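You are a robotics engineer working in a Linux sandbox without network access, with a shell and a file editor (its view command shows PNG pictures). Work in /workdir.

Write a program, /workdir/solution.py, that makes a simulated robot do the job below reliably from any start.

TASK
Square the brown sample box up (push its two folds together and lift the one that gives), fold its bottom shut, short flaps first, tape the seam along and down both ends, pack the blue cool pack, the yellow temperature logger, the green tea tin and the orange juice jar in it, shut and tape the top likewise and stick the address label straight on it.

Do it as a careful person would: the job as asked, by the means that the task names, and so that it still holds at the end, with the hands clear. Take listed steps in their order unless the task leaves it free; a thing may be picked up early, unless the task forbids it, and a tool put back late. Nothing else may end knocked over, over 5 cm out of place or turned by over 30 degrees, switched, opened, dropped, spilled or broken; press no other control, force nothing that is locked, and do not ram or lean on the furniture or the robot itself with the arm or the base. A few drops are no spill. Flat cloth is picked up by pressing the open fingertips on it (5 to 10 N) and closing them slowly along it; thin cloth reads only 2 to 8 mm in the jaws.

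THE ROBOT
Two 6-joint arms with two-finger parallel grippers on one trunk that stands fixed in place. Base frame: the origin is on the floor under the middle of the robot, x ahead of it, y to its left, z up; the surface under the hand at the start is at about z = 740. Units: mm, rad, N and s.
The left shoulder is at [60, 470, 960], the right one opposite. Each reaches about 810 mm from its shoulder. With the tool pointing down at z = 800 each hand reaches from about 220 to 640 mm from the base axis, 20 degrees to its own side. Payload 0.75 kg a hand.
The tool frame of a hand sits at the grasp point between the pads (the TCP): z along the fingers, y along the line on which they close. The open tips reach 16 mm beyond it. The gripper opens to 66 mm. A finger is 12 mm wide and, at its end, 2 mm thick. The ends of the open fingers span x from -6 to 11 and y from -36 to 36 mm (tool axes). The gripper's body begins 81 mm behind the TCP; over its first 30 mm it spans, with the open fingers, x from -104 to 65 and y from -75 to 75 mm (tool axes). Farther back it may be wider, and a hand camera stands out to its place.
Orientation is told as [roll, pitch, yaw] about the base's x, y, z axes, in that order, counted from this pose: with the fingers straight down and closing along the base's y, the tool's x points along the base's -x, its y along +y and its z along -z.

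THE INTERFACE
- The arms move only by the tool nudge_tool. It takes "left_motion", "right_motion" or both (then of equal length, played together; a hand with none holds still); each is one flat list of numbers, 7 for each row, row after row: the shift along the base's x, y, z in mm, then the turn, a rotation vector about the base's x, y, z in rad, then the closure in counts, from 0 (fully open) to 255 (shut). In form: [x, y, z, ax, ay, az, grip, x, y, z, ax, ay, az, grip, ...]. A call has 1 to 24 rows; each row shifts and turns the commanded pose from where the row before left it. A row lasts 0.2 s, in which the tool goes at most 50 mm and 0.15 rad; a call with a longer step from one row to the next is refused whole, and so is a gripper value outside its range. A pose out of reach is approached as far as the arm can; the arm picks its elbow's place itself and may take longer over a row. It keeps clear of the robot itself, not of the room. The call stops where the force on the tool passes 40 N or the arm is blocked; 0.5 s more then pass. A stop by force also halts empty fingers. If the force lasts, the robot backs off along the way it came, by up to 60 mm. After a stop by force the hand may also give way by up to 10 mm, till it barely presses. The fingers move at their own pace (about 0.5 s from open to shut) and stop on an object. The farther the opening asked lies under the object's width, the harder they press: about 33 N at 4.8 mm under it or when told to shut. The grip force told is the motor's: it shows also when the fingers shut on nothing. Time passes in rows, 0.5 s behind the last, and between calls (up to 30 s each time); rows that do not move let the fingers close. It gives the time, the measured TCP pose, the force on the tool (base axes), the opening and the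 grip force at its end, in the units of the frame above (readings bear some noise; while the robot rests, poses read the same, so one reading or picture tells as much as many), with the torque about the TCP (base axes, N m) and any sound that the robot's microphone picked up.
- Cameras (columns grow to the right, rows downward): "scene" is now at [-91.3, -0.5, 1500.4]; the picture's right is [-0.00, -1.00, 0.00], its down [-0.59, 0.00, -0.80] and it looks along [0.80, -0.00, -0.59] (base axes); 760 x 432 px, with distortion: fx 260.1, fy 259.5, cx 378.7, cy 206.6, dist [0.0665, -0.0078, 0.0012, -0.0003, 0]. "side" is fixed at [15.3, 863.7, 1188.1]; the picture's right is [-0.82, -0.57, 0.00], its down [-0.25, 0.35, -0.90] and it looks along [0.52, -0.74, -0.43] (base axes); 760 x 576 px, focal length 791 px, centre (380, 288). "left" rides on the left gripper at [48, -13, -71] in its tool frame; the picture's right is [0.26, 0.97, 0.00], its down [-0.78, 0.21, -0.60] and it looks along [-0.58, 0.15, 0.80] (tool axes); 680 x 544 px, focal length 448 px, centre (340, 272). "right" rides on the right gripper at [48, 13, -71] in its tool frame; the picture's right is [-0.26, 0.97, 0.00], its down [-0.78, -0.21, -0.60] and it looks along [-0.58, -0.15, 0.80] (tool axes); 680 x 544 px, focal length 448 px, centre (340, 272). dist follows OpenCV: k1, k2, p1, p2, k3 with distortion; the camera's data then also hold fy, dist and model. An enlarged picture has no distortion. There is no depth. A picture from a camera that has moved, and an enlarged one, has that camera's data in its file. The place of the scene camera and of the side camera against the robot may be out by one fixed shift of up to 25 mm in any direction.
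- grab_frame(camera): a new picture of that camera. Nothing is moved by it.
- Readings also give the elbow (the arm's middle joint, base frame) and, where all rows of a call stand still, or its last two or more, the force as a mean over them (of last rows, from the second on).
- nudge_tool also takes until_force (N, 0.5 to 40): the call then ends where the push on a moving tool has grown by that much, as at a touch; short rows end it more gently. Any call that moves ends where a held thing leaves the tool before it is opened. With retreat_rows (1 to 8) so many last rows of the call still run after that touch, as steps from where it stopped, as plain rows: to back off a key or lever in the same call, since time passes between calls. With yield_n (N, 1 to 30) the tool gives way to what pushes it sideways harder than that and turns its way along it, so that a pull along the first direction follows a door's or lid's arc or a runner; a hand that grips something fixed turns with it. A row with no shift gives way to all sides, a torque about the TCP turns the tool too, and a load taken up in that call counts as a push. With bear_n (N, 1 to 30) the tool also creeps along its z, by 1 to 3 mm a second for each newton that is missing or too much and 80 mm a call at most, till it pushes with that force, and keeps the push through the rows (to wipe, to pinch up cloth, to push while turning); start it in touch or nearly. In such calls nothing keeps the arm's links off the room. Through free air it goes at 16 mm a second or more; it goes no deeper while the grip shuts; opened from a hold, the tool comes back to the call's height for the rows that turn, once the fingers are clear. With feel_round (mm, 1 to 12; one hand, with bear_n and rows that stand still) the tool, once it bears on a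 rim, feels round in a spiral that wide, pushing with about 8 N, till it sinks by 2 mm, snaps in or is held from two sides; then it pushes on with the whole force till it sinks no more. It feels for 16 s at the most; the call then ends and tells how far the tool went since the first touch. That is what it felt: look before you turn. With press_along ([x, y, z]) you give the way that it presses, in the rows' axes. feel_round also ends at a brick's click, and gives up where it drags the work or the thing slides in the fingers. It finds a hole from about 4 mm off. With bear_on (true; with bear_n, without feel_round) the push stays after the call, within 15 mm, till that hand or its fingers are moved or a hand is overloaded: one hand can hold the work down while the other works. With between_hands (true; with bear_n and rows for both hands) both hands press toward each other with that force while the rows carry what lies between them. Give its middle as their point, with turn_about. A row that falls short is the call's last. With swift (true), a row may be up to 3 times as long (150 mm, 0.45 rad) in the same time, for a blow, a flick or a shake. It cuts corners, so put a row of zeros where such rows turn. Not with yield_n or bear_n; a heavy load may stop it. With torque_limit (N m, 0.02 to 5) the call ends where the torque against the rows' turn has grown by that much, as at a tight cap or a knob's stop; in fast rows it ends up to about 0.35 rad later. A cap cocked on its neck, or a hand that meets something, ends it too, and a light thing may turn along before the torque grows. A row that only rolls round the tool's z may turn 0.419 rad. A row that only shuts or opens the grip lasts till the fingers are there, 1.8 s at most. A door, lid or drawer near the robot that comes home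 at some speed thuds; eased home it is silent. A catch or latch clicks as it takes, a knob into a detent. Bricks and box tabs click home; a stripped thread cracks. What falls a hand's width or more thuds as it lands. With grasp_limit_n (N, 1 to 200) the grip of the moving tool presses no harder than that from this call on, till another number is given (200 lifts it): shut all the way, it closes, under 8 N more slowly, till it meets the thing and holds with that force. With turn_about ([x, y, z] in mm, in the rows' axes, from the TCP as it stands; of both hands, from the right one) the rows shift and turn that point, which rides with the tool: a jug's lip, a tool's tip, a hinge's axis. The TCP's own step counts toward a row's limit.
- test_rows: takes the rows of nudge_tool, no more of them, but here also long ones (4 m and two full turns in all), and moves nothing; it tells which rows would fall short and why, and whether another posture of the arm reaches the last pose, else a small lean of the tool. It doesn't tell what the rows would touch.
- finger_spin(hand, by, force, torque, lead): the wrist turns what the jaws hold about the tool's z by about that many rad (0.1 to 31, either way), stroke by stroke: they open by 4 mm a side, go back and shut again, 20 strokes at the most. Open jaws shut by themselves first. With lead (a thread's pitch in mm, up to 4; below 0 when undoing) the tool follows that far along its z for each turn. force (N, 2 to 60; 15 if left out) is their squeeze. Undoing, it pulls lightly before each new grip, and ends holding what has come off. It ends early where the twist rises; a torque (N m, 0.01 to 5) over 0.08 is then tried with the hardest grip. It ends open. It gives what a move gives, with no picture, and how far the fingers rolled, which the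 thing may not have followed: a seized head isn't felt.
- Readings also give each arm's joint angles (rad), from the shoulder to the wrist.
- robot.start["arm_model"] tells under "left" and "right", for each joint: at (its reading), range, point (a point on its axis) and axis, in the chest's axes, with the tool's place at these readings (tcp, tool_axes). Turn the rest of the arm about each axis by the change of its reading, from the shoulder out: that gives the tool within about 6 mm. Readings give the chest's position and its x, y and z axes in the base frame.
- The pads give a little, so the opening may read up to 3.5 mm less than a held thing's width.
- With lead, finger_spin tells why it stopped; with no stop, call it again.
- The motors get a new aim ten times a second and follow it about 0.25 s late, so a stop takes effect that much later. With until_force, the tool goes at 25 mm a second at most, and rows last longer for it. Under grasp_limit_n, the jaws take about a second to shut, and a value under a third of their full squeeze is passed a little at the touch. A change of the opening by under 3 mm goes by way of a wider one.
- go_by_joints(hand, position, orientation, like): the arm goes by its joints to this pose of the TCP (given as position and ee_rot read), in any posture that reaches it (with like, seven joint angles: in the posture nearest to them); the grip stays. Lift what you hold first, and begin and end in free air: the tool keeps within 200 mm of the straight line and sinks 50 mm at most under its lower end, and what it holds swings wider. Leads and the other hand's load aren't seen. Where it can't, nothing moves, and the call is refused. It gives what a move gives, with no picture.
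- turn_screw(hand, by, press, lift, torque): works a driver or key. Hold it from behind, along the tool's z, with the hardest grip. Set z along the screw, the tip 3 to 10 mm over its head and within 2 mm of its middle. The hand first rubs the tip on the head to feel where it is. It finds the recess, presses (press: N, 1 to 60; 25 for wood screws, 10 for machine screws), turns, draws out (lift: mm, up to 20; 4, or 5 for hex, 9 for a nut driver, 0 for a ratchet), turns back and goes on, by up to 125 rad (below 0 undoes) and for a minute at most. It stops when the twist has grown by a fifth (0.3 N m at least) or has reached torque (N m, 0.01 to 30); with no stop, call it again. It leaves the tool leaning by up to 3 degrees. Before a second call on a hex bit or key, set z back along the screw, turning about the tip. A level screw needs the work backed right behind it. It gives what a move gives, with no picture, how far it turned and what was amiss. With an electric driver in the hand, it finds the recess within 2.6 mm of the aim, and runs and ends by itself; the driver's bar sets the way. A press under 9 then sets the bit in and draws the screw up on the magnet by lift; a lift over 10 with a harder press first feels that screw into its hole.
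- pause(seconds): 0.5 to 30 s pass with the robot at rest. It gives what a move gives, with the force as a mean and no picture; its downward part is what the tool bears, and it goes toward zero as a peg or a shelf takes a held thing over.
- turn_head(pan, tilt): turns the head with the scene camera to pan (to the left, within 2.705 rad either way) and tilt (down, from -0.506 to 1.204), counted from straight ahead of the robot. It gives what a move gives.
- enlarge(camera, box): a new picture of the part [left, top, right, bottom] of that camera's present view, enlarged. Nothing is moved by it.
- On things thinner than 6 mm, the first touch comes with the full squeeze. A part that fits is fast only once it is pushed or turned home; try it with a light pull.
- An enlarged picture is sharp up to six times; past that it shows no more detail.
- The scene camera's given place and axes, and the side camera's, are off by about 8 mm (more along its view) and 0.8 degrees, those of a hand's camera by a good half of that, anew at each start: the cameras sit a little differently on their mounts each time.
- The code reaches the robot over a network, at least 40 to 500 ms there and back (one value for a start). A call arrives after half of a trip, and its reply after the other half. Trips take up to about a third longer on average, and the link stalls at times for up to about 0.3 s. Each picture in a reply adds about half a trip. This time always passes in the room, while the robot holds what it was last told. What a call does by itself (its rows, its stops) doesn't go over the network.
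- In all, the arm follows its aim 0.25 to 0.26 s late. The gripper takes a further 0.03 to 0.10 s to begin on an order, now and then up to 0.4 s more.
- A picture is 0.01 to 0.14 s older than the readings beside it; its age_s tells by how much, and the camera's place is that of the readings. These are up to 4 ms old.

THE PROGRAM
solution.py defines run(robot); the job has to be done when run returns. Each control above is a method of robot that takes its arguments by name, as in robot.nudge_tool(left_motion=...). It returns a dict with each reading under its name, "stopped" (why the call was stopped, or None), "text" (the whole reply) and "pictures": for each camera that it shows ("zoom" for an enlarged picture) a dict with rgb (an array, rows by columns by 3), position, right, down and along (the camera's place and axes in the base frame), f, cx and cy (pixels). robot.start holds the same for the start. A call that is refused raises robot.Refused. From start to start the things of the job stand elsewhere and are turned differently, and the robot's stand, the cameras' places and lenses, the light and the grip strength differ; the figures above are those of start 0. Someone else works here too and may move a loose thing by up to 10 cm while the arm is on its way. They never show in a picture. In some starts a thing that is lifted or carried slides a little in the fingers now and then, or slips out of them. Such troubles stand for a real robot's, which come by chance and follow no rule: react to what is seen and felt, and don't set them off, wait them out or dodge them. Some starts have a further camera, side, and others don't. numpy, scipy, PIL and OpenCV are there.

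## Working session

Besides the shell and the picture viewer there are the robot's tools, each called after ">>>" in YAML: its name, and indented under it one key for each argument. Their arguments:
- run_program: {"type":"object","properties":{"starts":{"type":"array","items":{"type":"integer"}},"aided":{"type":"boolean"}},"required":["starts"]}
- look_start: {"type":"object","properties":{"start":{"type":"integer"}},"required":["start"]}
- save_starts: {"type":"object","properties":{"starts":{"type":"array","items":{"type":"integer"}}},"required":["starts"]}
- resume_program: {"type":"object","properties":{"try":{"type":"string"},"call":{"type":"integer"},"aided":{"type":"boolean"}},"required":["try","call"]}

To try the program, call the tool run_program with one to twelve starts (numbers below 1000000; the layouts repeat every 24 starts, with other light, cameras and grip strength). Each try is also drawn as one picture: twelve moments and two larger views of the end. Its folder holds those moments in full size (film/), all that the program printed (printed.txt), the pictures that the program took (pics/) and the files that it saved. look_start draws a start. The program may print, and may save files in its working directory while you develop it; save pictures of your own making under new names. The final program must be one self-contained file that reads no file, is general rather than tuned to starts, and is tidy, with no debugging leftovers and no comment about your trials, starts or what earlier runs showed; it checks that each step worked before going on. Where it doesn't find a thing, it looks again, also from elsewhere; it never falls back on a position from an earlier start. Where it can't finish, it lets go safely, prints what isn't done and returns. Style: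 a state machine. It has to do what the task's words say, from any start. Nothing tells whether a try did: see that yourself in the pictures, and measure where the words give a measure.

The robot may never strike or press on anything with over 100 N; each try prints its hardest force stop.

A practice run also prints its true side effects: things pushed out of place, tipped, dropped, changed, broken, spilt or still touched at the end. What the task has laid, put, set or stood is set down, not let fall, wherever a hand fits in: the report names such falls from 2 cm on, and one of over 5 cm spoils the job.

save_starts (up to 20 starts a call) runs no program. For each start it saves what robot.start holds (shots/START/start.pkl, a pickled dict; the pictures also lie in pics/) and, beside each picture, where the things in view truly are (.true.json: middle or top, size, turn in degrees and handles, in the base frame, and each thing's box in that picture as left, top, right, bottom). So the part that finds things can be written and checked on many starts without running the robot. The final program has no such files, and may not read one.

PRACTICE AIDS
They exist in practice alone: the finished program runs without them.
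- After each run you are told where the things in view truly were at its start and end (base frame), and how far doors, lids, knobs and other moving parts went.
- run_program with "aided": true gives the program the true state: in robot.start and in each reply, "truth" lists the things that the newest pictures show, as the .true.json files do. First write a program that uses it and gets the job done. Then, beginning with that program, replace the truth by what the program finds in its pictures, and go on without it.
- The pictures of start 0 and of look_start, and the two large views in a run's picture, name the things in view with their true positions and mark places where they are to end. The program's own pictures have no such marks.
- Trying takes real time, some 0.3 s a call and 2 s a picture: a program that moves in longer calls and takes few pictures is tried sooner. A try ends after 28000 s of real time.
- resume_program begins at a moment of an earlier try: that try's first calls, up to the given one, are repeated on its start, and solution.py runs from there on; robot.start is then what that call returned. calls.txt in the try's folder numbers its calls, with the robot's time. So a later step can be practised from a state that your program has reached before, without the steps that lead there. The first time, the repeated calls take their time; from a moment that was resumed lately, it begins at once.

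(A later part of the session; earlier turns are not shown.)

```bash
cd /workdir; cat b; sed -n 1,330p src/60_job.py
```

```text
#!/bin/bash
# b [experiment.py] : build solution.py (final form without argument) and dev/lib.py
cd /workdir
python3 - "$@" <<'P'
import sys,glob
src='\n\n\n'.join(open(f).read().strip('\n') for f in sorted(glob.glob('src/*.py')))+'\n'
open('dev/lib.py','w').write(src+open('dev/off.py').read())
if len(sys.argv)>1: src+=open('dev/tail.py').read()+''.join(open(f).read() for f in sys.argv[1:])
compile(src,'solution.py','exec'); open('solution.py','w').write(src)
P
# ---------------------------------------------------------------- looking, taking and carrying

class Bench:
    """What is known of the things on the table, and the handling that several steps of the job share."""

    def __init__(self, robot):
        self.rig = Rig(robot)
        self.left, self.right = self.arms = self.rig.arms
        self.box, self.gun, self.label, self.goods = Box(), TapeGun(), Label(), goods()
        self.loose = [*self.goods, self.gun, self.label]
        self.signs = []
        self.held = None
        self.packed = 0             # so many of the goods are in the box
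        self.table_edge = 0.0       # the table reaches at least as near as this

    def neighbours(self, but=None):
        return [block for thing in self.loose if thing is not but and thing.frame is not None for block in thing.blocks()] + self.signs

    def clearance(self, poses, blocks):
        """How far a hand at these poses stays from some blocks."""
        centres = np.vstack([place(T, HAND_BALLS[:, :3]) for T in poses])
        radii = np.tile(HAND_BALLS[:, 3], len(poses))
        return min(((block.distance(centres) - radii).min() for block in blocks), default=100.0)

    def masked(self, view, thing):
        """Marks where the other things are in a picture, so that they are not taken for this one."""
        mask = np.zeros(view.rgb.shape[:2], np.uint8)
        for other in (self.box, self.gun, self.goods[-1]):
            if other is not thing and other in (self.box, *self.loose) and other.frame is not None:
                for part in other.parts(other.shape):
                    points = place(inverse(view.pose) @ other.frame, part)
                    if points[:, 2].min() > 20:
                        paint(mask, view.pixels(points), 1)
        view.shaded = cv2.dilate(mask, np.ones((5, 5), np.uint8)) > 0
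        return view

    def close_up(self, points, margin=35):
        return self.rig.head_view(np.vstack([points + margin * way for way in (X, Y, -X, -Y)]))

    def search_views(self):
        """Pictures of the table: from the head, again with the hands out of the way, then from the hands."""
        yield table_view(self.rig)
        self.hands_away()
        yield table_view(self.rig)
        for arm in self.idle_arms():
            for x, y in ((330, 330), (290, 580), (440, 470), (380, 170)):
                self.swing({arm: shift(x, arm.sign * y, 1060) @ DOWN})
                yield self.rig.hand_view(arm)
            self.swing({arm: rest_pose(arm)})

    def glance(self, thing, arm=None):
        """Measures a thing near where it was, with a hand's camera or else the head's; gives whether it is there."""
        if arm and self.accept(thing, thing.track(self.masked(self.rig.hand_view(arm), thing))):
            return True
        return self.accept(thing, thing.track(self.masked(self.close_up(thing.points()), thing)))

    def search(self, thing):
        for view in self.search_views():
            if self.accept(thing, thing.spot(self.masked(view, thing))):
                self.glance(thing)
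                return
        raise Trouble("I cannot find the " + thing.name)

    def see(self, thing):
        if thing.frame is None or not self.glance(thing):
            self.search(thing)

    def finds_in_place(self, thing, goals, arm=None):
        """Brings hands to their goals and measures a thing again; gives whether it has stayed where it was."""
        before = thing.frame
        self.swing(goals)
        if not self.glance(thing, arm):
            self.search(thing)
            self.swing(goals)
        return thing.off(before) < 15

    @staticmethod
    def accept(thing, fit):
        agreement, frame, shape = fit
        if agreement > thing.enough:
            thing.shape = shape
            thing.frame = on_table(*frame[:2, 3], wrap(heading(frame[:, 0]) - 10, thing.period) + 10)
        return agreement > thing.enough

    def look_from(self, arm, eyes, target):
        """A picture of a place by a hand's camera, from that one of the points which the arm reaches best."""
        paths = [[aim(eye, target - eye, X + Y) @ turn(Z, roll) @ turn(X, -10) @ inverse(arm.mount)]
                 for eye in eyes for roll in range(0, 360, 30)]
        self.swing({arm: max(paths, key=lambda path: arm.ease(path)[0] - 0.05 * path[0][2, 2])})
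        return self.rig.hand_view(arm)

    def swing(self, goals):
        self.rig.obstacles = self.signs + ([] if self.box.frame is None else self.box.blocks())
        self.rig.swing(goals)

    def idle_arms(self):
        return [arm for arm in self.arms if not arm.push.any()]

    def hands_away(self):
        self.swing({arm: rest_pose(arm) for arm in self.idle_arms()})

    def press_next(self, T, force):
        """Lifts the left fingertips off the box and presses them on another place of it."""
        self.left.push = np.zeros(3)
        self.rig.move({self.left: [raised(self.left.goal, 25), raised(T, 21), T]}, speed=70)
        self.rig.press({self.left: -force * Z})

    def approach(self, path_for, arms=None):
        """Brings hands to the starts of their paths, and lays these out anew from where the box then stands."""
        def paths():
            return {arm: path_for(arm.sign) for arm in arms or self.arms}

        for _ in range(3):
            if self.finds_in_place(self.box, paths()):
                return paths()
        raise Trouble("the box does not stay where I saw it")

    def follow(self, paths, first, last=None, **options):
        self.rig.move({arm: path[first:last] for arm, path in paths.items()}, **options)

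    def carry(self, course, station, opening=24):
        """Takes the box by its end walls between both hands, along a course to a station."""
        def path_for(sign):
            holds = course(self.box, sign, station)
            (first, before), (last, after) = [(B @ shift(0, sign * 22, 0) @ hold, B @ shift(0, sign * 40, 0) @ hold)
                                              for B, hold in (holds[0], holds[-1])]
            return [raised(before, 60), first, *(B @ hold for B, hold in holds), last, raised(after, 60)]

        def inward(i):
            line = unit(place(paths[self.right][i], TIP) - place(paths[self.left][i], TIP))
            return {arm: arm.sign * 8.5 * line for arm in self.arms}

        self.left.opening = self.right.opening = opening
        paths = self.approach(path_for)
        self.follow(paths, 1, 2, free=True)
        self.rig.settle(*self.arms, within=2.5)
        self.follow(paths, 2, 3, speed=40)
        self.rig.press(inward(2))
        for i in range(3, len(paths[self.left]) - 2):
            if np.linalg.norm(place(self.left.now, TIP) - place(self.right.now, TIP)) < 2 * END - 7:
                raise Trouble("the box is not between my hands")
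            self.left.push, self.right.push = inward(i).values()
            self.follow(paths, i, i + 1, speed=80, rest=0)
        self.rig.press({arm: np.zeros(3) for arm in self.arms})
        self.box.frame = station
        self.follow(paths, -2, speed=70)

    def handiness(self, arm, thing, poses):
        """How well a hand gets at a thing along a path, the third pose of which is the grip."""
        ease, off_box = arm.ease(poses)[0], self.clearance(finely(poses[:4]), Thing.blocks(self.box))
        wants = [300 * (ease - 0.05), self.clearance(poses[1:3], self.neighbours(thing)) - 8, 2 * (off_box - 10), (off_box - 35) / 10,
                 BASE_PLATE.distance(place(poses[2], -150 * Z)) - 65]
        return ease + np.minimum(wants, 0).sum()

    def pick(self, arm, thing, seats, grips, width, opening, way_up=straight_up, then=()):
        """Grips a thing on the table. Of the ways it may be seated in the grips, the handiest is taken."""
        def path(frame, seat, grip):
            T = frame @ seat @ grip
            look = arm.within_reach(raised(T @ shift(20, 0, -70), 30))
            return [look, T @ shift(0, 0, -40), T, *way_up(T), *(later @ grip for later in then)]

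        def handiest(frame):
            return max(((self.handiness(arm, thing, path(frame, seat, grip)) - 100 * (1 - seat[2, 2]) - rank * (thing is not self.label),
                         seat, grip) for seat in seats for rank, grip in enumerate(grips)), key=lambda option: option[0])

        self.see(thing)
        for attempt in range(4):
            for _ in range(2):
                if thing in self.goods[:2] and handiest(thing.frame)[0] < -9:
                    self.draw_aside(arm, thing, lambda frame: handiest(frame)[0])
            _, seat, grip = handiest(thing.frame)
            arm.opening, frame = opening, thing.frame
            if not self.finds_in_place(thing, {arm: path(frame, seat, grip)}, arm):
                continue
            frame = thing.frame @ turn(Z, round(heading((inverse(thing.frame) @ frame)[:, 0]) / thing.period) * thing.period)
            look, before, there = path(frame, seat, grip)[:3]
            self.rig.move({arm: before}, free=True)
            self.rig.settle(arm, within=2.5)
            if attempt > 1 or thing.shows_in(self.masked(self.rig.hand_view(arm), thing)):
                break
            self.rig.move({arm: look}, free=True)
            (self.search if attempt else self.see)(thing)
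        else:
            raise Trouble("the %s does not stay where I saw it" % thing.name)
        self.rig.move({arm: there}, speed=60)
        self.rig.jaws({arm: 0}, 5)
        if abs(arm.width - width) > 5:
            self.rig.jaws({arm: opening})
            raise Trouble("I did not get hold of the " + thing.name)
        miss = step(np.eye(4), inverse(there) @ arm.now) * (1, 0, 1, 0, 1, 0)       # the jaws take up the rest
        self.held = Hold(arm, thing, grip @ stepped(np.eye(4), miss), way_up(there), width)
        if thing.way_home is None or not (thing.astray or thing.is_home()):
            thing.way_home = [T @ inverse(grip) for T in (there, *way_up(there))]
        self.loose.remove(thing)

    def draw_aside(self, arm, thing, merit):
        """Slides a flat thing that is hard to get at to a better place, with the fingertips on top of it."""
        def room_round(way):
            return min(block.distance(thing.points() + way).min() for block in self.neighbours(thing) + self.box.blocks())

        ways = [length * vec(cos(angle), sin(angle), 0) for length in (45, 90) for angle in range(0, 360, 30)]
        ways = [way for way in ways if min(room_round(way / 2), room_round(way)) > min(room_round(0) - 2, 12)
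                and (thing.points() + way)[:, 0].min() > self.table_edge]
        if not ways:
            return
        way = max(ways, key=lambda way: merit(pose(way) @ thing.frame) - np.linalg.norm(way) / 100)
        top = vec(*thing.frame[:2, 3], thing.points()[:, 2].max() + 3)
        outward = unit((top - arm.shoulder) * (1, 1, 0))
        touches = [tips(pose(top), (0, 0, 0), sin(lean) * outward - cos(lean) * Z, np.cross(Z, outward)) for lean in range(0, 56, 11)]
        paths = {arm: max(([raised(T, 80), raised(T, 20), T, pose(way) @ T, pose(way + 80 * Z) @ T] for T in touches),
                          key=lambda path: self.handiness(arm, thing, path))}
        arm.opening = 22
        self.swing(paths)
        self.follow(paths, 1, 2, free=True)
        self.follow(paths, 2, 3, speed=50)
        self.rig.press({arm: -4 * Z})
        self.follow(paths, 3, 4, speed=40)
        arm.push = np.zeros(3)
        self.follow(paths, 4)
        thing.frame = pose(way) @ thing.frame
        self.see(thing)

    def lift(self, weight, more_balls=()):
        hold = self.held
        balls = np.array([*((*part.mean(0), np.ptp(part, axis=0).max() / 2) for part in hold.thing.solids), *more_balls])
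        balls[:, :3] = place(inverse(hold.grip), balls[:, :3])
        hold.arm.load, hold.arm.load_balls = (weight, balls[:len(hold.thing.solids), :3].mean(0)), balls
        self.rig.move({hold.arm: hold.way_up}, speed=80, rate=25)
        hold.check()

    def see_gun_in_hand(self):
        """Measures how the gun sits in the fingers, in which it may have slid or swivelled; gives whether it is seen."""
        hold, arm, fits = self.held, self.held.arm, []
        guesses = [arm.now @ turn(Y, swivel) @ inverse(hold.first_grip) @ shift(slide, 0, 0) for swivel in (-4, -15, -27) for slide in (0, 25)]
        view = self.close_up(np.vstack([place(guess, np.vstack(self.gun.solids)) for guess in guesses]), 20)
        for guess in guesses:
            agreement, frame, _ = self.gun.handle.fit([view], guess, IN_HAND, (24, 14, 8, 4))
            more, frame, _ = self.gun.fit([view], frame, IN_HAND, (14, 8, 4))
            fits.append(((agreement + more) / 2, frame))
        agreement, frame = max(fits, key=lambda fit: fit[0])
        if agreement > 0.55:
            hold.grip = inverse(frame) @ arm.now
        return agreement > 0.55

    def set_down(self, T):
        """Lowers the hand with the held thing to this pose, and lets the thing go."""
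        hold, arm = self.held, self.held.arm
        self.rig.move({arm: raised(T, -1.5)}, speed=50, rate=25)
        hold.check()
        self.unload()
        self.rig.jaws({arm: min(arm.width + 14, OPENING)})
        self.rig.move({arm: T @ shift(0, 0, -35)}, speed=60)

    def unload(self):
        self.held = None
        for arm in self.arms:
            arm.load, arm.load_balls, arm.push_point = (0.0, np.zeros(3)), np.zeros((0, 4)), TIP

    def put_back(self):
        """Takes the held thing back the way it came."""
        arm, thing = self.held.arm, self.held.thing
        grip = pose(self.held.grip[:3, 3], self.held.first_grip[:3, :3])
        self.lower_home([pose(5 * unit((arm.shoulder - T[:3, 3]) * (1, 1, 0))) @ T @ grip for T in thing.way_home])

    def lower_home(self, way):
        """Sets the held thing down in its place, from which this way of the hand leads up."""
        arm, thing = self.held.arm, self.held.thing
        self.swing({arm: way[::-1]})
        self.rig.move({arm: way[:0:-1]}, speed=80, rate=25)
        self.set_down(way[0])
        thing.frame = thing.home
        self.mislay(thing)
        self.rig.move({arm: arm.within_reach(raised(way[0] @ shift(0, 0, -70), 30))})

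    def lay_down(self):
        """Lowers the held thing where it is till it touches, and lets it go."""
        arm = self.held.arm
        with suppress(Trouble):
            self.rig.move({arm: raised(arm.goal, TABLE + 30 - arm.goal[2, 3])}, speed=25, until_force=6)
        self.mislay(self.held.thing)
        self.unload()
        self.rig.jaws({arm: OPENING})

    def mislay(self, thing):
        thing.astray = True
        if thing not in self.loose:
            self.loose.append(thing)

    def station(self, slanted=False):
        """A place for the upright box that both hands reach and that has room round it. For taping it stands aslant."""
        def merit(frame):
            free = min((block.distance(place(frame, 10 * Z)) for block in self.neighbours()), default=300)
            taping = gun_at(frame @ inverse(self.box.frame) @ self.box.top, *TAPING_COURSE[1]) @ GUN_GRIP
            wants = [free - 185, frame[0, 3] - self.table_edge - SIDE, slanted and self.clearance([taping], self.neighbours(self.gun)) / 2 - 6]
            return np.minimum(wants, 0).sum() - 0.3 * np.linalg.norm(frame[:2, 3] - best)

        packing = self.box.stage == "top" and self.packed < len(self.goods)
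        best = vec(366, 40) if packing else vec(356, -40) if slanted else vec(376, 10)
        return max((on_table(x, y, slanted * (57 + 0.08 * y)) for x in range(356, 397, 10) for y in range(-50, 51, 10)), key=merit)

    def bring_box(self, slack=22, slanted=False):
        """Sees to it that the upright box stands at its station."""
        for leeway in (1, 1, 1.3, 1.7, 2.2):
            self.see(self.box)
            station = self.station(slanted)
            off = inverse(station) @ self.box.frame
            if np.linalg.norm(off[:3, 3]) < slack * leeway and abs(heading(off[:, 0])) < (5 if slanted else 7) * leeway:
                return
            lag = self.packed * heading(off[:, 0]) / 50             # the filled box trails the hands that turn it
            self.carry(shifting, shift(2.5 * lag, 2 * lag, 0) @ station @ turn(Z, -1.25 * lag))
        raise Trouble("I cannot bring the box to its place")


class Hold:
    """A thing in a hand: the tool's pose in the thing's frame, and the hand's way up from where it took the thing."""

    def __init__(self, arm, thing, grip, way_up, width):
        self.arm, self.thing, self.way_up, self.width = arm, thing, way_up, width
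        self.grip = self.first_grip = grip

    def has_stayed(self, slide, swivel):
        """Whether the thing has moved in the fingers by less than so many mm and degrees."""
        change = step(self.first_grip, self.grip)
        return np.linalg.norm(change[:3]) < slide and np.degrees(np.linalg.norm(change[3:])) < swivel

    def check(self):
        if self.arm.width < self.width - 8:
            raise Slip("the %s slipped out of my fingers" % self.thing.name)
```

```bash
cd /workdir && sed -n 330,660p src/60_job.py
```

```text
# ---------------------------------------------------------------- the job

PACKING = (                     # place across the box, height over its floor, yaw; grip height and lean; width, weight
    (-5, 0, 90, 21, 20, 54, 1.4), (-5, 24, 90, 20, 20, 40, 0.6), (60, -3, 165, 26, 30, 54, 0.8), (-66, -3, 0, 33, 24, 44, 1.2))
TAPING_COURSE = ((-180, 20, 125), (-160, -40, 148), (-130, 4, 158), (-110, 12, 88), (0, 12, 80), (128, 12, 66), (137, 0, 0), (130, -38, 12))
GUN_WEIGHT, GUN_NOSE = 4.3, (*ROLLER - 15 * X, 35)
LABEL_PLACE = shift(-45, 0, TOP) @ turn(Z, -90)
STEPS = ("square the box up", "shut and tape its bottom", *("pack the " + thing.name for thing in goods()),
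         "shut and tape its top", "stick the label on straight")
FALLBACK = {                    # where the job is taken up after trouble in a state, if not in the same one
    "square_up": "check_stance", "stand_up": "check_stance", "fold_long_flaps": "fold_short_flaps",
    **dict.fromkeys(("take_gun", "check_gun", "tape", "topple_gun", "fetch_gun"), "return_gun"),
    "check_tape": "hold_shut", "turn_over": "check_turned", "pack": "check_packed", "check_packed": "set_upright",
    "set_upright": "check_packed", "lay_label": "check_label", "check_label": "take_label", "finish": "done"}
MOST_TRIES = defaultdict(lambda: 7, dict.fromkeys(("hold_shut", "take_gun", "check_gun", "return_gun", "check_tape"), 16))


class Job(Bench):
    """The state machine: each state is a method that gives the name of the next."""

    def __init__(self, robot):
        super().__init__(robot)
        self.state = "survey"
        self.to_do = list(STEPS)
        self.visits = Counter()
        self.site = None            # where the box is to lie once it is square
        self.lean = 0               # how far the gun leans on the seam, so that the wrist stays bent

    def survey(self):
        self.hands_away()
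        self.rig.face_table()
        flat = next((flat for flat in map(spot_flat_box, self.search_views()) if flat is not None), None)
        if flat is None:
            raise Trouble("I cannot find the flat box")
        self.box.frame = calibrate(self.rig, flat) @ shift(0, WIDTH / 2, 0)
        view = table_view(self.rig)
        self.signs = spot_signs(view)
        for thing in self.loose[::-1]:
            if not self.accept(thing, thing.spot(self.masked(view, thing))):
                self.see(thing)
        self.table_edge = min(self.box.points()[:, 0].min() + 15, *(thing.points()[:, 0].min() for thing in self.loose))
        return "make_room"

    def squaring_merit(self, frame):
        """How well both hands get at the flat box if it lies in this frame."""
        box = Box()
        box.frame, box.shape = frame @ shift(0, -SLIDE, 0), vec(86, 0, 0, 0, 0)
        merits = [2 * (19 - abs(heading(frame[:, 0])))]
        for arm in self.arms:
            poses = [on_fold(frame, arm.sign, 2, 5), on_fold(frame, arm.sign, 42), on_fold(box.frame, arm.sign, 90)]
            poses += [raised(poses[0], 100), raised(box.centre @ shift(0, arm.sign * 40, 0) @ on_end(arm.sign, 0, 60, 28), 80)]
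            poses += [on_fold(box.frame, -1, angle) for angle in (108, 132) if arm is self.right]
            merits += [self.clearance(poses, self.neighbours()) - 3, 2 * (self.clearance(poses, [BASE_PLATE]) - 8),
                       poses[0][0, 3] - self.table_edge - 60,
                       min(590 - np.linalg.norm(place(T, -HAND * Z) - arm.shoulder) for T in poses)]
        return np.minimum(merits, 0).sum()

    def make_room(self):
        """Slides the flat box to where there is room for the fingers beside its folds."""
        def room_round(frame):
            return min(block.distance(place(frame, outline)).min() for block in self.neighbours())

        self.box.shape[0], self.box.play[0] = 2, 0
        self.see(self.box)
        start, outline = self.box.frame, flat_box_edges(False).points[::3] - WIDTH / 2 * Y
        middle, yaw = place(start, (0, -WIDTH / 2, 0)), heading(start[:, 0])
        least, best = min(room_round(start) - 2, 5), (self.squaring_merit(start) + 3, None)
        for x, y, angle in itertools.product(range(-120, 61, 20), range(-50, 51, 10), (0, -yaw / 3, -yaw * 2 / 3, -6, 6)):
            effort, frame = 0.03 * np.hypot(x, y) + 0.1 * abs(angle), shift(x, y, 0) @ turn(Z, angle, middle) @ start
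            if -effort > best[0] and place(frame, outline)[:, 0].min() > min(190, self.table_edge - 20) and min(map(room_round, between(start, frame, 3))) > least:
                best = max(best, (self.squaring_merit(frame) - effort, frame), key=lambda pair: pair[0])
        if best[1] is not None:
            self.left.opening = self.right.opening = 50
            paths = self.approach(lambda sign: [on_flat_box(self.box.frame, sign, 100), on_flat_box(self.box.frame, sign),
                                                on_flat_box(best[1], sign), on_flat_box(best[1], sign, 100)])
            self.follow(paths, 1, 2, speed=80)
            self.rig.press({arm: -4 * Z for arm in self.arms})
            self.follow(paths, 2, 3, speed=50, rate=15)
            self.rig.press({arm: np.zeros(3) for arm in self.arms})
            self.follow(paths, 3)
            self.box.frame = best[1]
            self.see(self.box)
        self.site = self.box.frame @ shift(0, -SLIDE, 0)
        return "square_up"

    def open_corners(self, angle, force, down, speed, over=0.0, slide=0.0):
        """Lifts the right fold till the corners stand at this angle, while both hands push the folds together."""
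        box, along = self.box, self.box.frame[:3, 1]
        self.left.push = -force * along - down * Z
        self.right.push = force * along - min(angle / 10, 3) * Z
        count = int(abs(angle - box.shape[0]) / 3) + 1
        stops = [(box.frame @ shift(0, -way, 0), corner) for way, corner in np.linspace((0, box.shape[0]), (slide, angle), count + 1)[1:]]
        self.rig.move({arm: [raised(on_fold(frame, arm.sign, corner), over * (arm is self.right)) for frame, corner in stops]
                       for arm in self.arms}, speed=speed)
        box.frame, box.shape[0] = stops[-1]

    def take_folds(self, over=0.0):
        """Sets the fingertips against both folds of the lying box, the right one so much higher."""
        box = self.box
        back = 5 + box.shape[0] / 6
        paths = self.approach(lambda sign: [raised(on_fold(box.frame, sign, box.shape[0], back), height) for height in (100, 14, 0)])
        self.follow(paths, 1, 2, speed=70, free=True)
        self.rig.settle(*self.arms, within=2.5)
        self.left.push = -3 * Z
        self.rig.move({arm: raised(path[2], over * (arm is self.right)) for arm, path in paths.items()}, speed=30)
        box.frame = box.frame @ shift(0, back, 0)
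        self.rig.move({self.right: raised(on_fold(box.frame, -1, box.shape[0], -2), over)}, speed=30)
        return paths

    def open_flat_box(self):
        """Squeezes the flat box and lifts its right fold, till that gives."""
        def span():
            return np.linalg.norm(place(left.now, TIP) - place(right.now, (4, -33, 8)))

        box, left, right = self.box, self.left, self.right
        for over in (0, 0, 8, 0, 6, 0, 10, 0):        # pushing level with the fold loosens a box that stays flat
            paths = self.take_folds(over)
            self.rig.press({left: -19 * box.frame[:3, 1] - 4 * Z, right: 20 * box.frame[:3, 1] - 1.5 * Z})
            flat = span()
            self.open_corners(12, 20, 4, 15, over)
            self.open_corners(30, 12, 2, 25, over)
            if span() < flat - 4 and not over:
                return
            self.open_corners(2, 3, 2, 40, over)
            left.push = right.push = np.zeros(3)
            self.rig.move({arm: path[::-1] for arm, path in paths.items()}, speed=70)
        raise Trouble("the box stays flat")

    def square_up(self):
        box, rig, left, right = self.box, self.rig, self.left, self.right
        left.opening = right.opening = OPENING
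        if box.shape[0] < 20:
            box.shape[0] = 2
            self.open_flat_box()
        else:
            self.take_folds()
        box.play[0] = 20
        self.open_corners(max(45, box.shape[0]), 4, 0, 50)
        self.open_corners(95, 2.5, 0, 50, slide=max(place(inverse(self.site), box.frame[:3, 3])[1], 0))
        right.push = -3 * Z
        rig.move({right: raised(right.goal, -5)}, rest=2)
        left.push = np.zeros(3)
        rig.move({left: [pose(box.frame[:3, 1:3] @ way) @ left.goal for way in ((25, 25), (100, 100), (180, 160))]}, speed=80)
        rig.move({right: [on_fold(box.frame, -1, angle) for angle in range(104, 137, 4)]}, speed=60)
        rig.call("pause", seconds=6.5)              # held past square, the creases take a set
        right.push = np.zeros(3)
        rig.move({right: [on_right_wall(box.frame, angle) for angle in range(130, 75, -3)]}, speed=45)
        rig.move({right: [raised(on_right_wall(box.frame @ shift(0, -25, 0), 76), height) for height in (10, 70)]})
        box.shape[0] = 88
        self.see(box)
        if box.shape[0] < 73:
            raise Trouble("the box sprang back to %.0f degrees" % box.shape[0])
        return "stand_up"

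    def stand_up(self):
        self.carry(standing_up, self.station(), 50)
        self.box.stage, self.box.shape, self.box.play = "bottom", vec(88, 0, 0, 0, 0), vec(10, 0, 0, 0, 0)
        return "check_stance"

    def check_stance(self):
        """Sees whether the open box lies flat, lies square or stands, and goes on from there."""
        box, fits = self.box, []
        self.hands_away()
        view = self.masked(self.close_up(box.points(), 150), box)
        for box.stage in ("lying", "bottom"):
            box.shape, box.play = vec(88, 0, 0, 0, 0), vec(10 if box.stage == "bottom" else 20, 0, 0, 0, 0)
            fits.append((box.spot(view), box.stage, box.play))
        fit, box.stage, box.play = max(fits, key=lambda stance: stance[0][0])
        if not self.accept(box, fit):
            self.search(box)
        if box.stage == "bottom":
            self.to_do.pop(0)
            return "fold_short_flaps"
        return "stand_up" if box.shape[0] > 73 else "square_up" if box.shape[0] > 20 else "make_room"

    def fold_short_flaps(self):
        """Folds them far past level, so that they lie level once they have sprung back."""
        box = self.box
        self.bring_box(40)
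        self.left.opening = self.right.opening = 20
        paths = self.approach(lambda sign: [raised(on_short_flap(box.centre, sign, -35), 50)]
                              + [on_short_flap(box.centre, sign, angle) for angle in range(-20, 171, 10)])
        self.follow(paths, 1, 2, free=True)
        self.follow(paths, 2, speed=70)
        self.rig.move({arm: path[:11:-1] + [raised(path[10], 100)] for arm, path in paths.items()})
        box.shape[3:], box.play[3:] = 88, 0
        return "fold_long_flaps"

    def fold_long_flaps(self):
        box = self.box
        self.bring_box(slanted=True)
        view = self.masked(self.close_up(box.points(), 60), box)
        if max(box.stands_out(view, flap, 0) for flap in (3, 4)) > 0.7 and self.tries() < 3:
            raise Trouble("a short flap still stands up")
        self.left.opening = self.right.opening = 0
        angles = np.linspace(box.shape[1:3].min() - 18, 90, 14)
        paths = self.approach(lambda sign: [raised(on_long_flap(box.centre, sign, angles[0] - 20), 60)]
                              + [on_long_flap(box.centre, sign, angle) for angle in angles])
        self.follow(paths, 1, 2, free=True)
        for first, last in ((2, 10), (10, None)):
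            self.follow(paths, first, last, speed=60)
            if max(np.linalg.norm(arm.trail()) for arm in self.arms) > 32:
                raise Trouble("a long flap does not go down")
        self.rig.press({arm: -7 * Z for arm in self.arms})
        self.left.push = self.right.push = np.zeros(3)
        self.rig.move({arm: path[:7:-1] + [raised(path[6], 70)] for arm, path in paths.items()}, speed=70)
        box.shape[1:3], box.play[1:3] = 47, 20
        return "hold_shut"

    def hold_shut(self):
        box, left = self.box, self.left
        left.opening, box.shape[1:3] = OPENING, np.minimum(box.shape[1:3], 62)
        self.swing({self.right: rest_pose(self.right)})
        paths = self.approach(lambda sign: [astride_seam(box.top, height) for height in (110, 80, 4)], [left])
        self.follow(paths, 1, 2, free=True)
        self.rig.settle(left)
        self.follow(paths, 2, speed=50)
        self.rig.press({left: -14 * Z})
        self.rig.press({left: -np.interp(np.linalg.norm(left.force), (26, 34), (14, 11)) * Z})      # well under the force stop
        box.shape[:], box.play[:] = 90, 0
        view = self.masked(self.close_up(box.points()), box)
        fit = box.track(view)
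        if abs(left.trail()[2]) > 14 or not (fit[0] > 0.65 and self.accept(box, fit) or box.shows_in(view)):
            raise Trouble("the flaps are not shut under my hand")
        box.play[1:3] = 25
        return "take_gun"

    def lift_gun(self, then=()):
        def way_up(T):
            return max((on_edge(T, aside) for aside in (0, 10, 20, 30)),
                       key=lambda way: min(self.clearance([way[0], *between(*way[:2], 3)], self.neighbours(self.gun)), 14))

        if not self.held:
            seats = [turn(X, lean, GUN_GRIP[:3, 3]) for lean in range(0, 19, 2)]
            self.pick(self.right, self.gun, seats, [GUN_GRIP @ turn(Y, tilt) for tilt in (0, 5, 10)], 22, 50, way_up, then)
            self.lift(GUN_WEIGHT, [GUN_NOSE])

    def take_gun(self):
        self.lift_gun([gun_at(self.box.top, *stop) for stop in TAPING_COURSE])
        return "check_gun"

    def check_gun(self):
        def course(grip, lean=0):
            return [gun_at(self.box.top, *stop, lean) @ grip for stop in TAPING_COURSE]

        def keeps_wrist_bent(lean):
            track = self.right.track(finely(course(self.held.grip, lean)), self.right.aim_joints)
            return np.abs(track[:, 4]).min() > 0.2 and np.abs(track[:, 3]).max() < JOINT_HIGH[3]

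        self.swing({self.right: course(self.held.first_grip)})
        self.held.check()
        sits_well = self.see_gun_in_hand() and self.held.has_stayed(14, 16 if self.tries() % 3 == 1 else 22)
        self.lean = next(filter(keeps_wrist_bent, range(0, 18, 2)), 18)
        if sits_well and self.lean < 14 or self.tries() % 3 == 0:
            return "tape"
        self.put_back()
        return "take_gun"

    def roller(self, drooping=False):
        """Where the gun's roller is: along the seam and over it. A nose that is held back or droops pries the jaws apart."""
        grip, angle = self.held.grip, np.interp(self.right.width - self.held.width, (0.3, 0.7, 1.5, 4), (0, 4, 7, 14))
        twisted = turn(Z, -angle if drooping else angle, grip[:3, 3])
        return place(inverse(self.box.top) @ self.right.now @ inverse(grip) @ twisted, ROLLER)[::2]

    def roll(self, *stops, push=(0, 0), **options):
        """Leads the roller through stops (along the seam, over it, the handle's slope), pushing along and up."""
        self.right.push = self.box.top[:3, ::2] @ push
        self.rig.move({self.right: [gun_at(self.box.top, *stop, self.lean) @ self.held.grip for stop in stops]}, **options)
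        self.held.check()
        if self.right.width > self.held.width + 5.5:
            raise Trouble("the tape gun is caught and pries my fingers open")

    def roll_on(self, stop, way, mark, **options):
        """Leads the roller to a stop and on along a way, till it has got to a mark in spite of what holds it back."""
        stop = np.array(stop, float)
        for _ in range(5):
            self.roll(stop, speed=40, **options)
            short = (mark - self.roller(drooping=stop[2] < 45)) @ way
            if short < 0:
                return stop
            stop[:2] += vec(*way) * (short + 3)
        raise Trouble("the tape gun is caught")

    def first_slope(self):
        """How flat the handle can lie at the far wall, where a sign may stand behind it or a thing under the hand."""
        def has_room(slope):
            gun = gun_at(self.box.top, -160, -40, slope)
            return (all(sign.distance(place(gun, (-108, 0, 30))) > 35 for sign in self.signs)
                    and self.clearance([gun @ self.held.grip], self.neighbours()) > 0)

        return next(filter(has_room, range(148, 124, -2)), 124)

    def last_slope(self):
        """How flat the handle can lie at the near wall, where the robot keeps the hand off its plate."""
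        def height_of_hand(slope):
            q = self.right.joints_for(gun_at(self.box.top, OFF_END, -42, slope) @ self.held.grip, self.right.aim_joints)
            return place(self.right.command_for(q, 0), -95 * Z)[2]

        return next((slope for slope in range(6, 30) if height_of_hand(slope) > 934), 30)

    def tape(self):
        box, rig, left, right = self.box, self.rig, self.left, self.right
        right.push_point = place(inverse(self.held.grip), ROLLER)
        box.frame = box.frame @ shift((4, 0, -4)[self.tries() % 3], 0, 0)       # a further strip is aimed a little aside
        for slope in range(self.first_slope(), 115, -8):
            self.roll((-160, -40, slope), free=True)
            if right.trail()[2] < 12:
                break
        rig.settle(right, within=2.5)
        self.held.width = right.width
        self.roll((-OFF_END, -40, slope), speed=40)
        rig.press({right: 7 * box.top[:3, 0]})
        height = self.roll_on((3 - OFF_END, 0, slope + 10), (0, 1), -12, push=(7, 0))[1]
        self.roll((-OFF_END, max(height, 28), slope - 8), (-OFF_END, 28, 105), speed=50)
        along = self.roll_on((-103, 28, 88), (1, 0), -111)[0]
        self.roll((along, 12, 85), push=(0, -5), speed=30)
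        self.roll((-70, 12, 85), push=(1, -5), speed=50)
        self.roll((-15, 12, 80), push=(1, -5), speed=50)
        self.held.grip = shift(14 - self.roller()[1], 0, 0) @ self.held.grip    # the box's top tells where the roller is
        left.push = np.zeros(3)
        rig.move({left: [raised(left.goal, 40), shift(0, 80, 110) @ left.goal]}, speed=80)
        beside = beside_seam(box.top, -10, 68, 14)
        self.swing({left: [left.within_reach(raised(beside, 46)), beside]})
        rig.move({left: beside}, speed=50)
        rig.press({left: -12 * Z})
        self.roll((95, 12, 66), push=(0, -5), speed=40)
        self.press_next(beside_seam(box.top, -45, 34, 34), 12)      # lest the push on the near wall turn the box
        self.roll_on((128, 12, 66), (1, 0), 113, push=(0, -5))
        slope = self.last_slope()
        height = self.roll_on((OFF_END + 5, 12, slope - 10), (0, -1), -13, free=True)[1]
```

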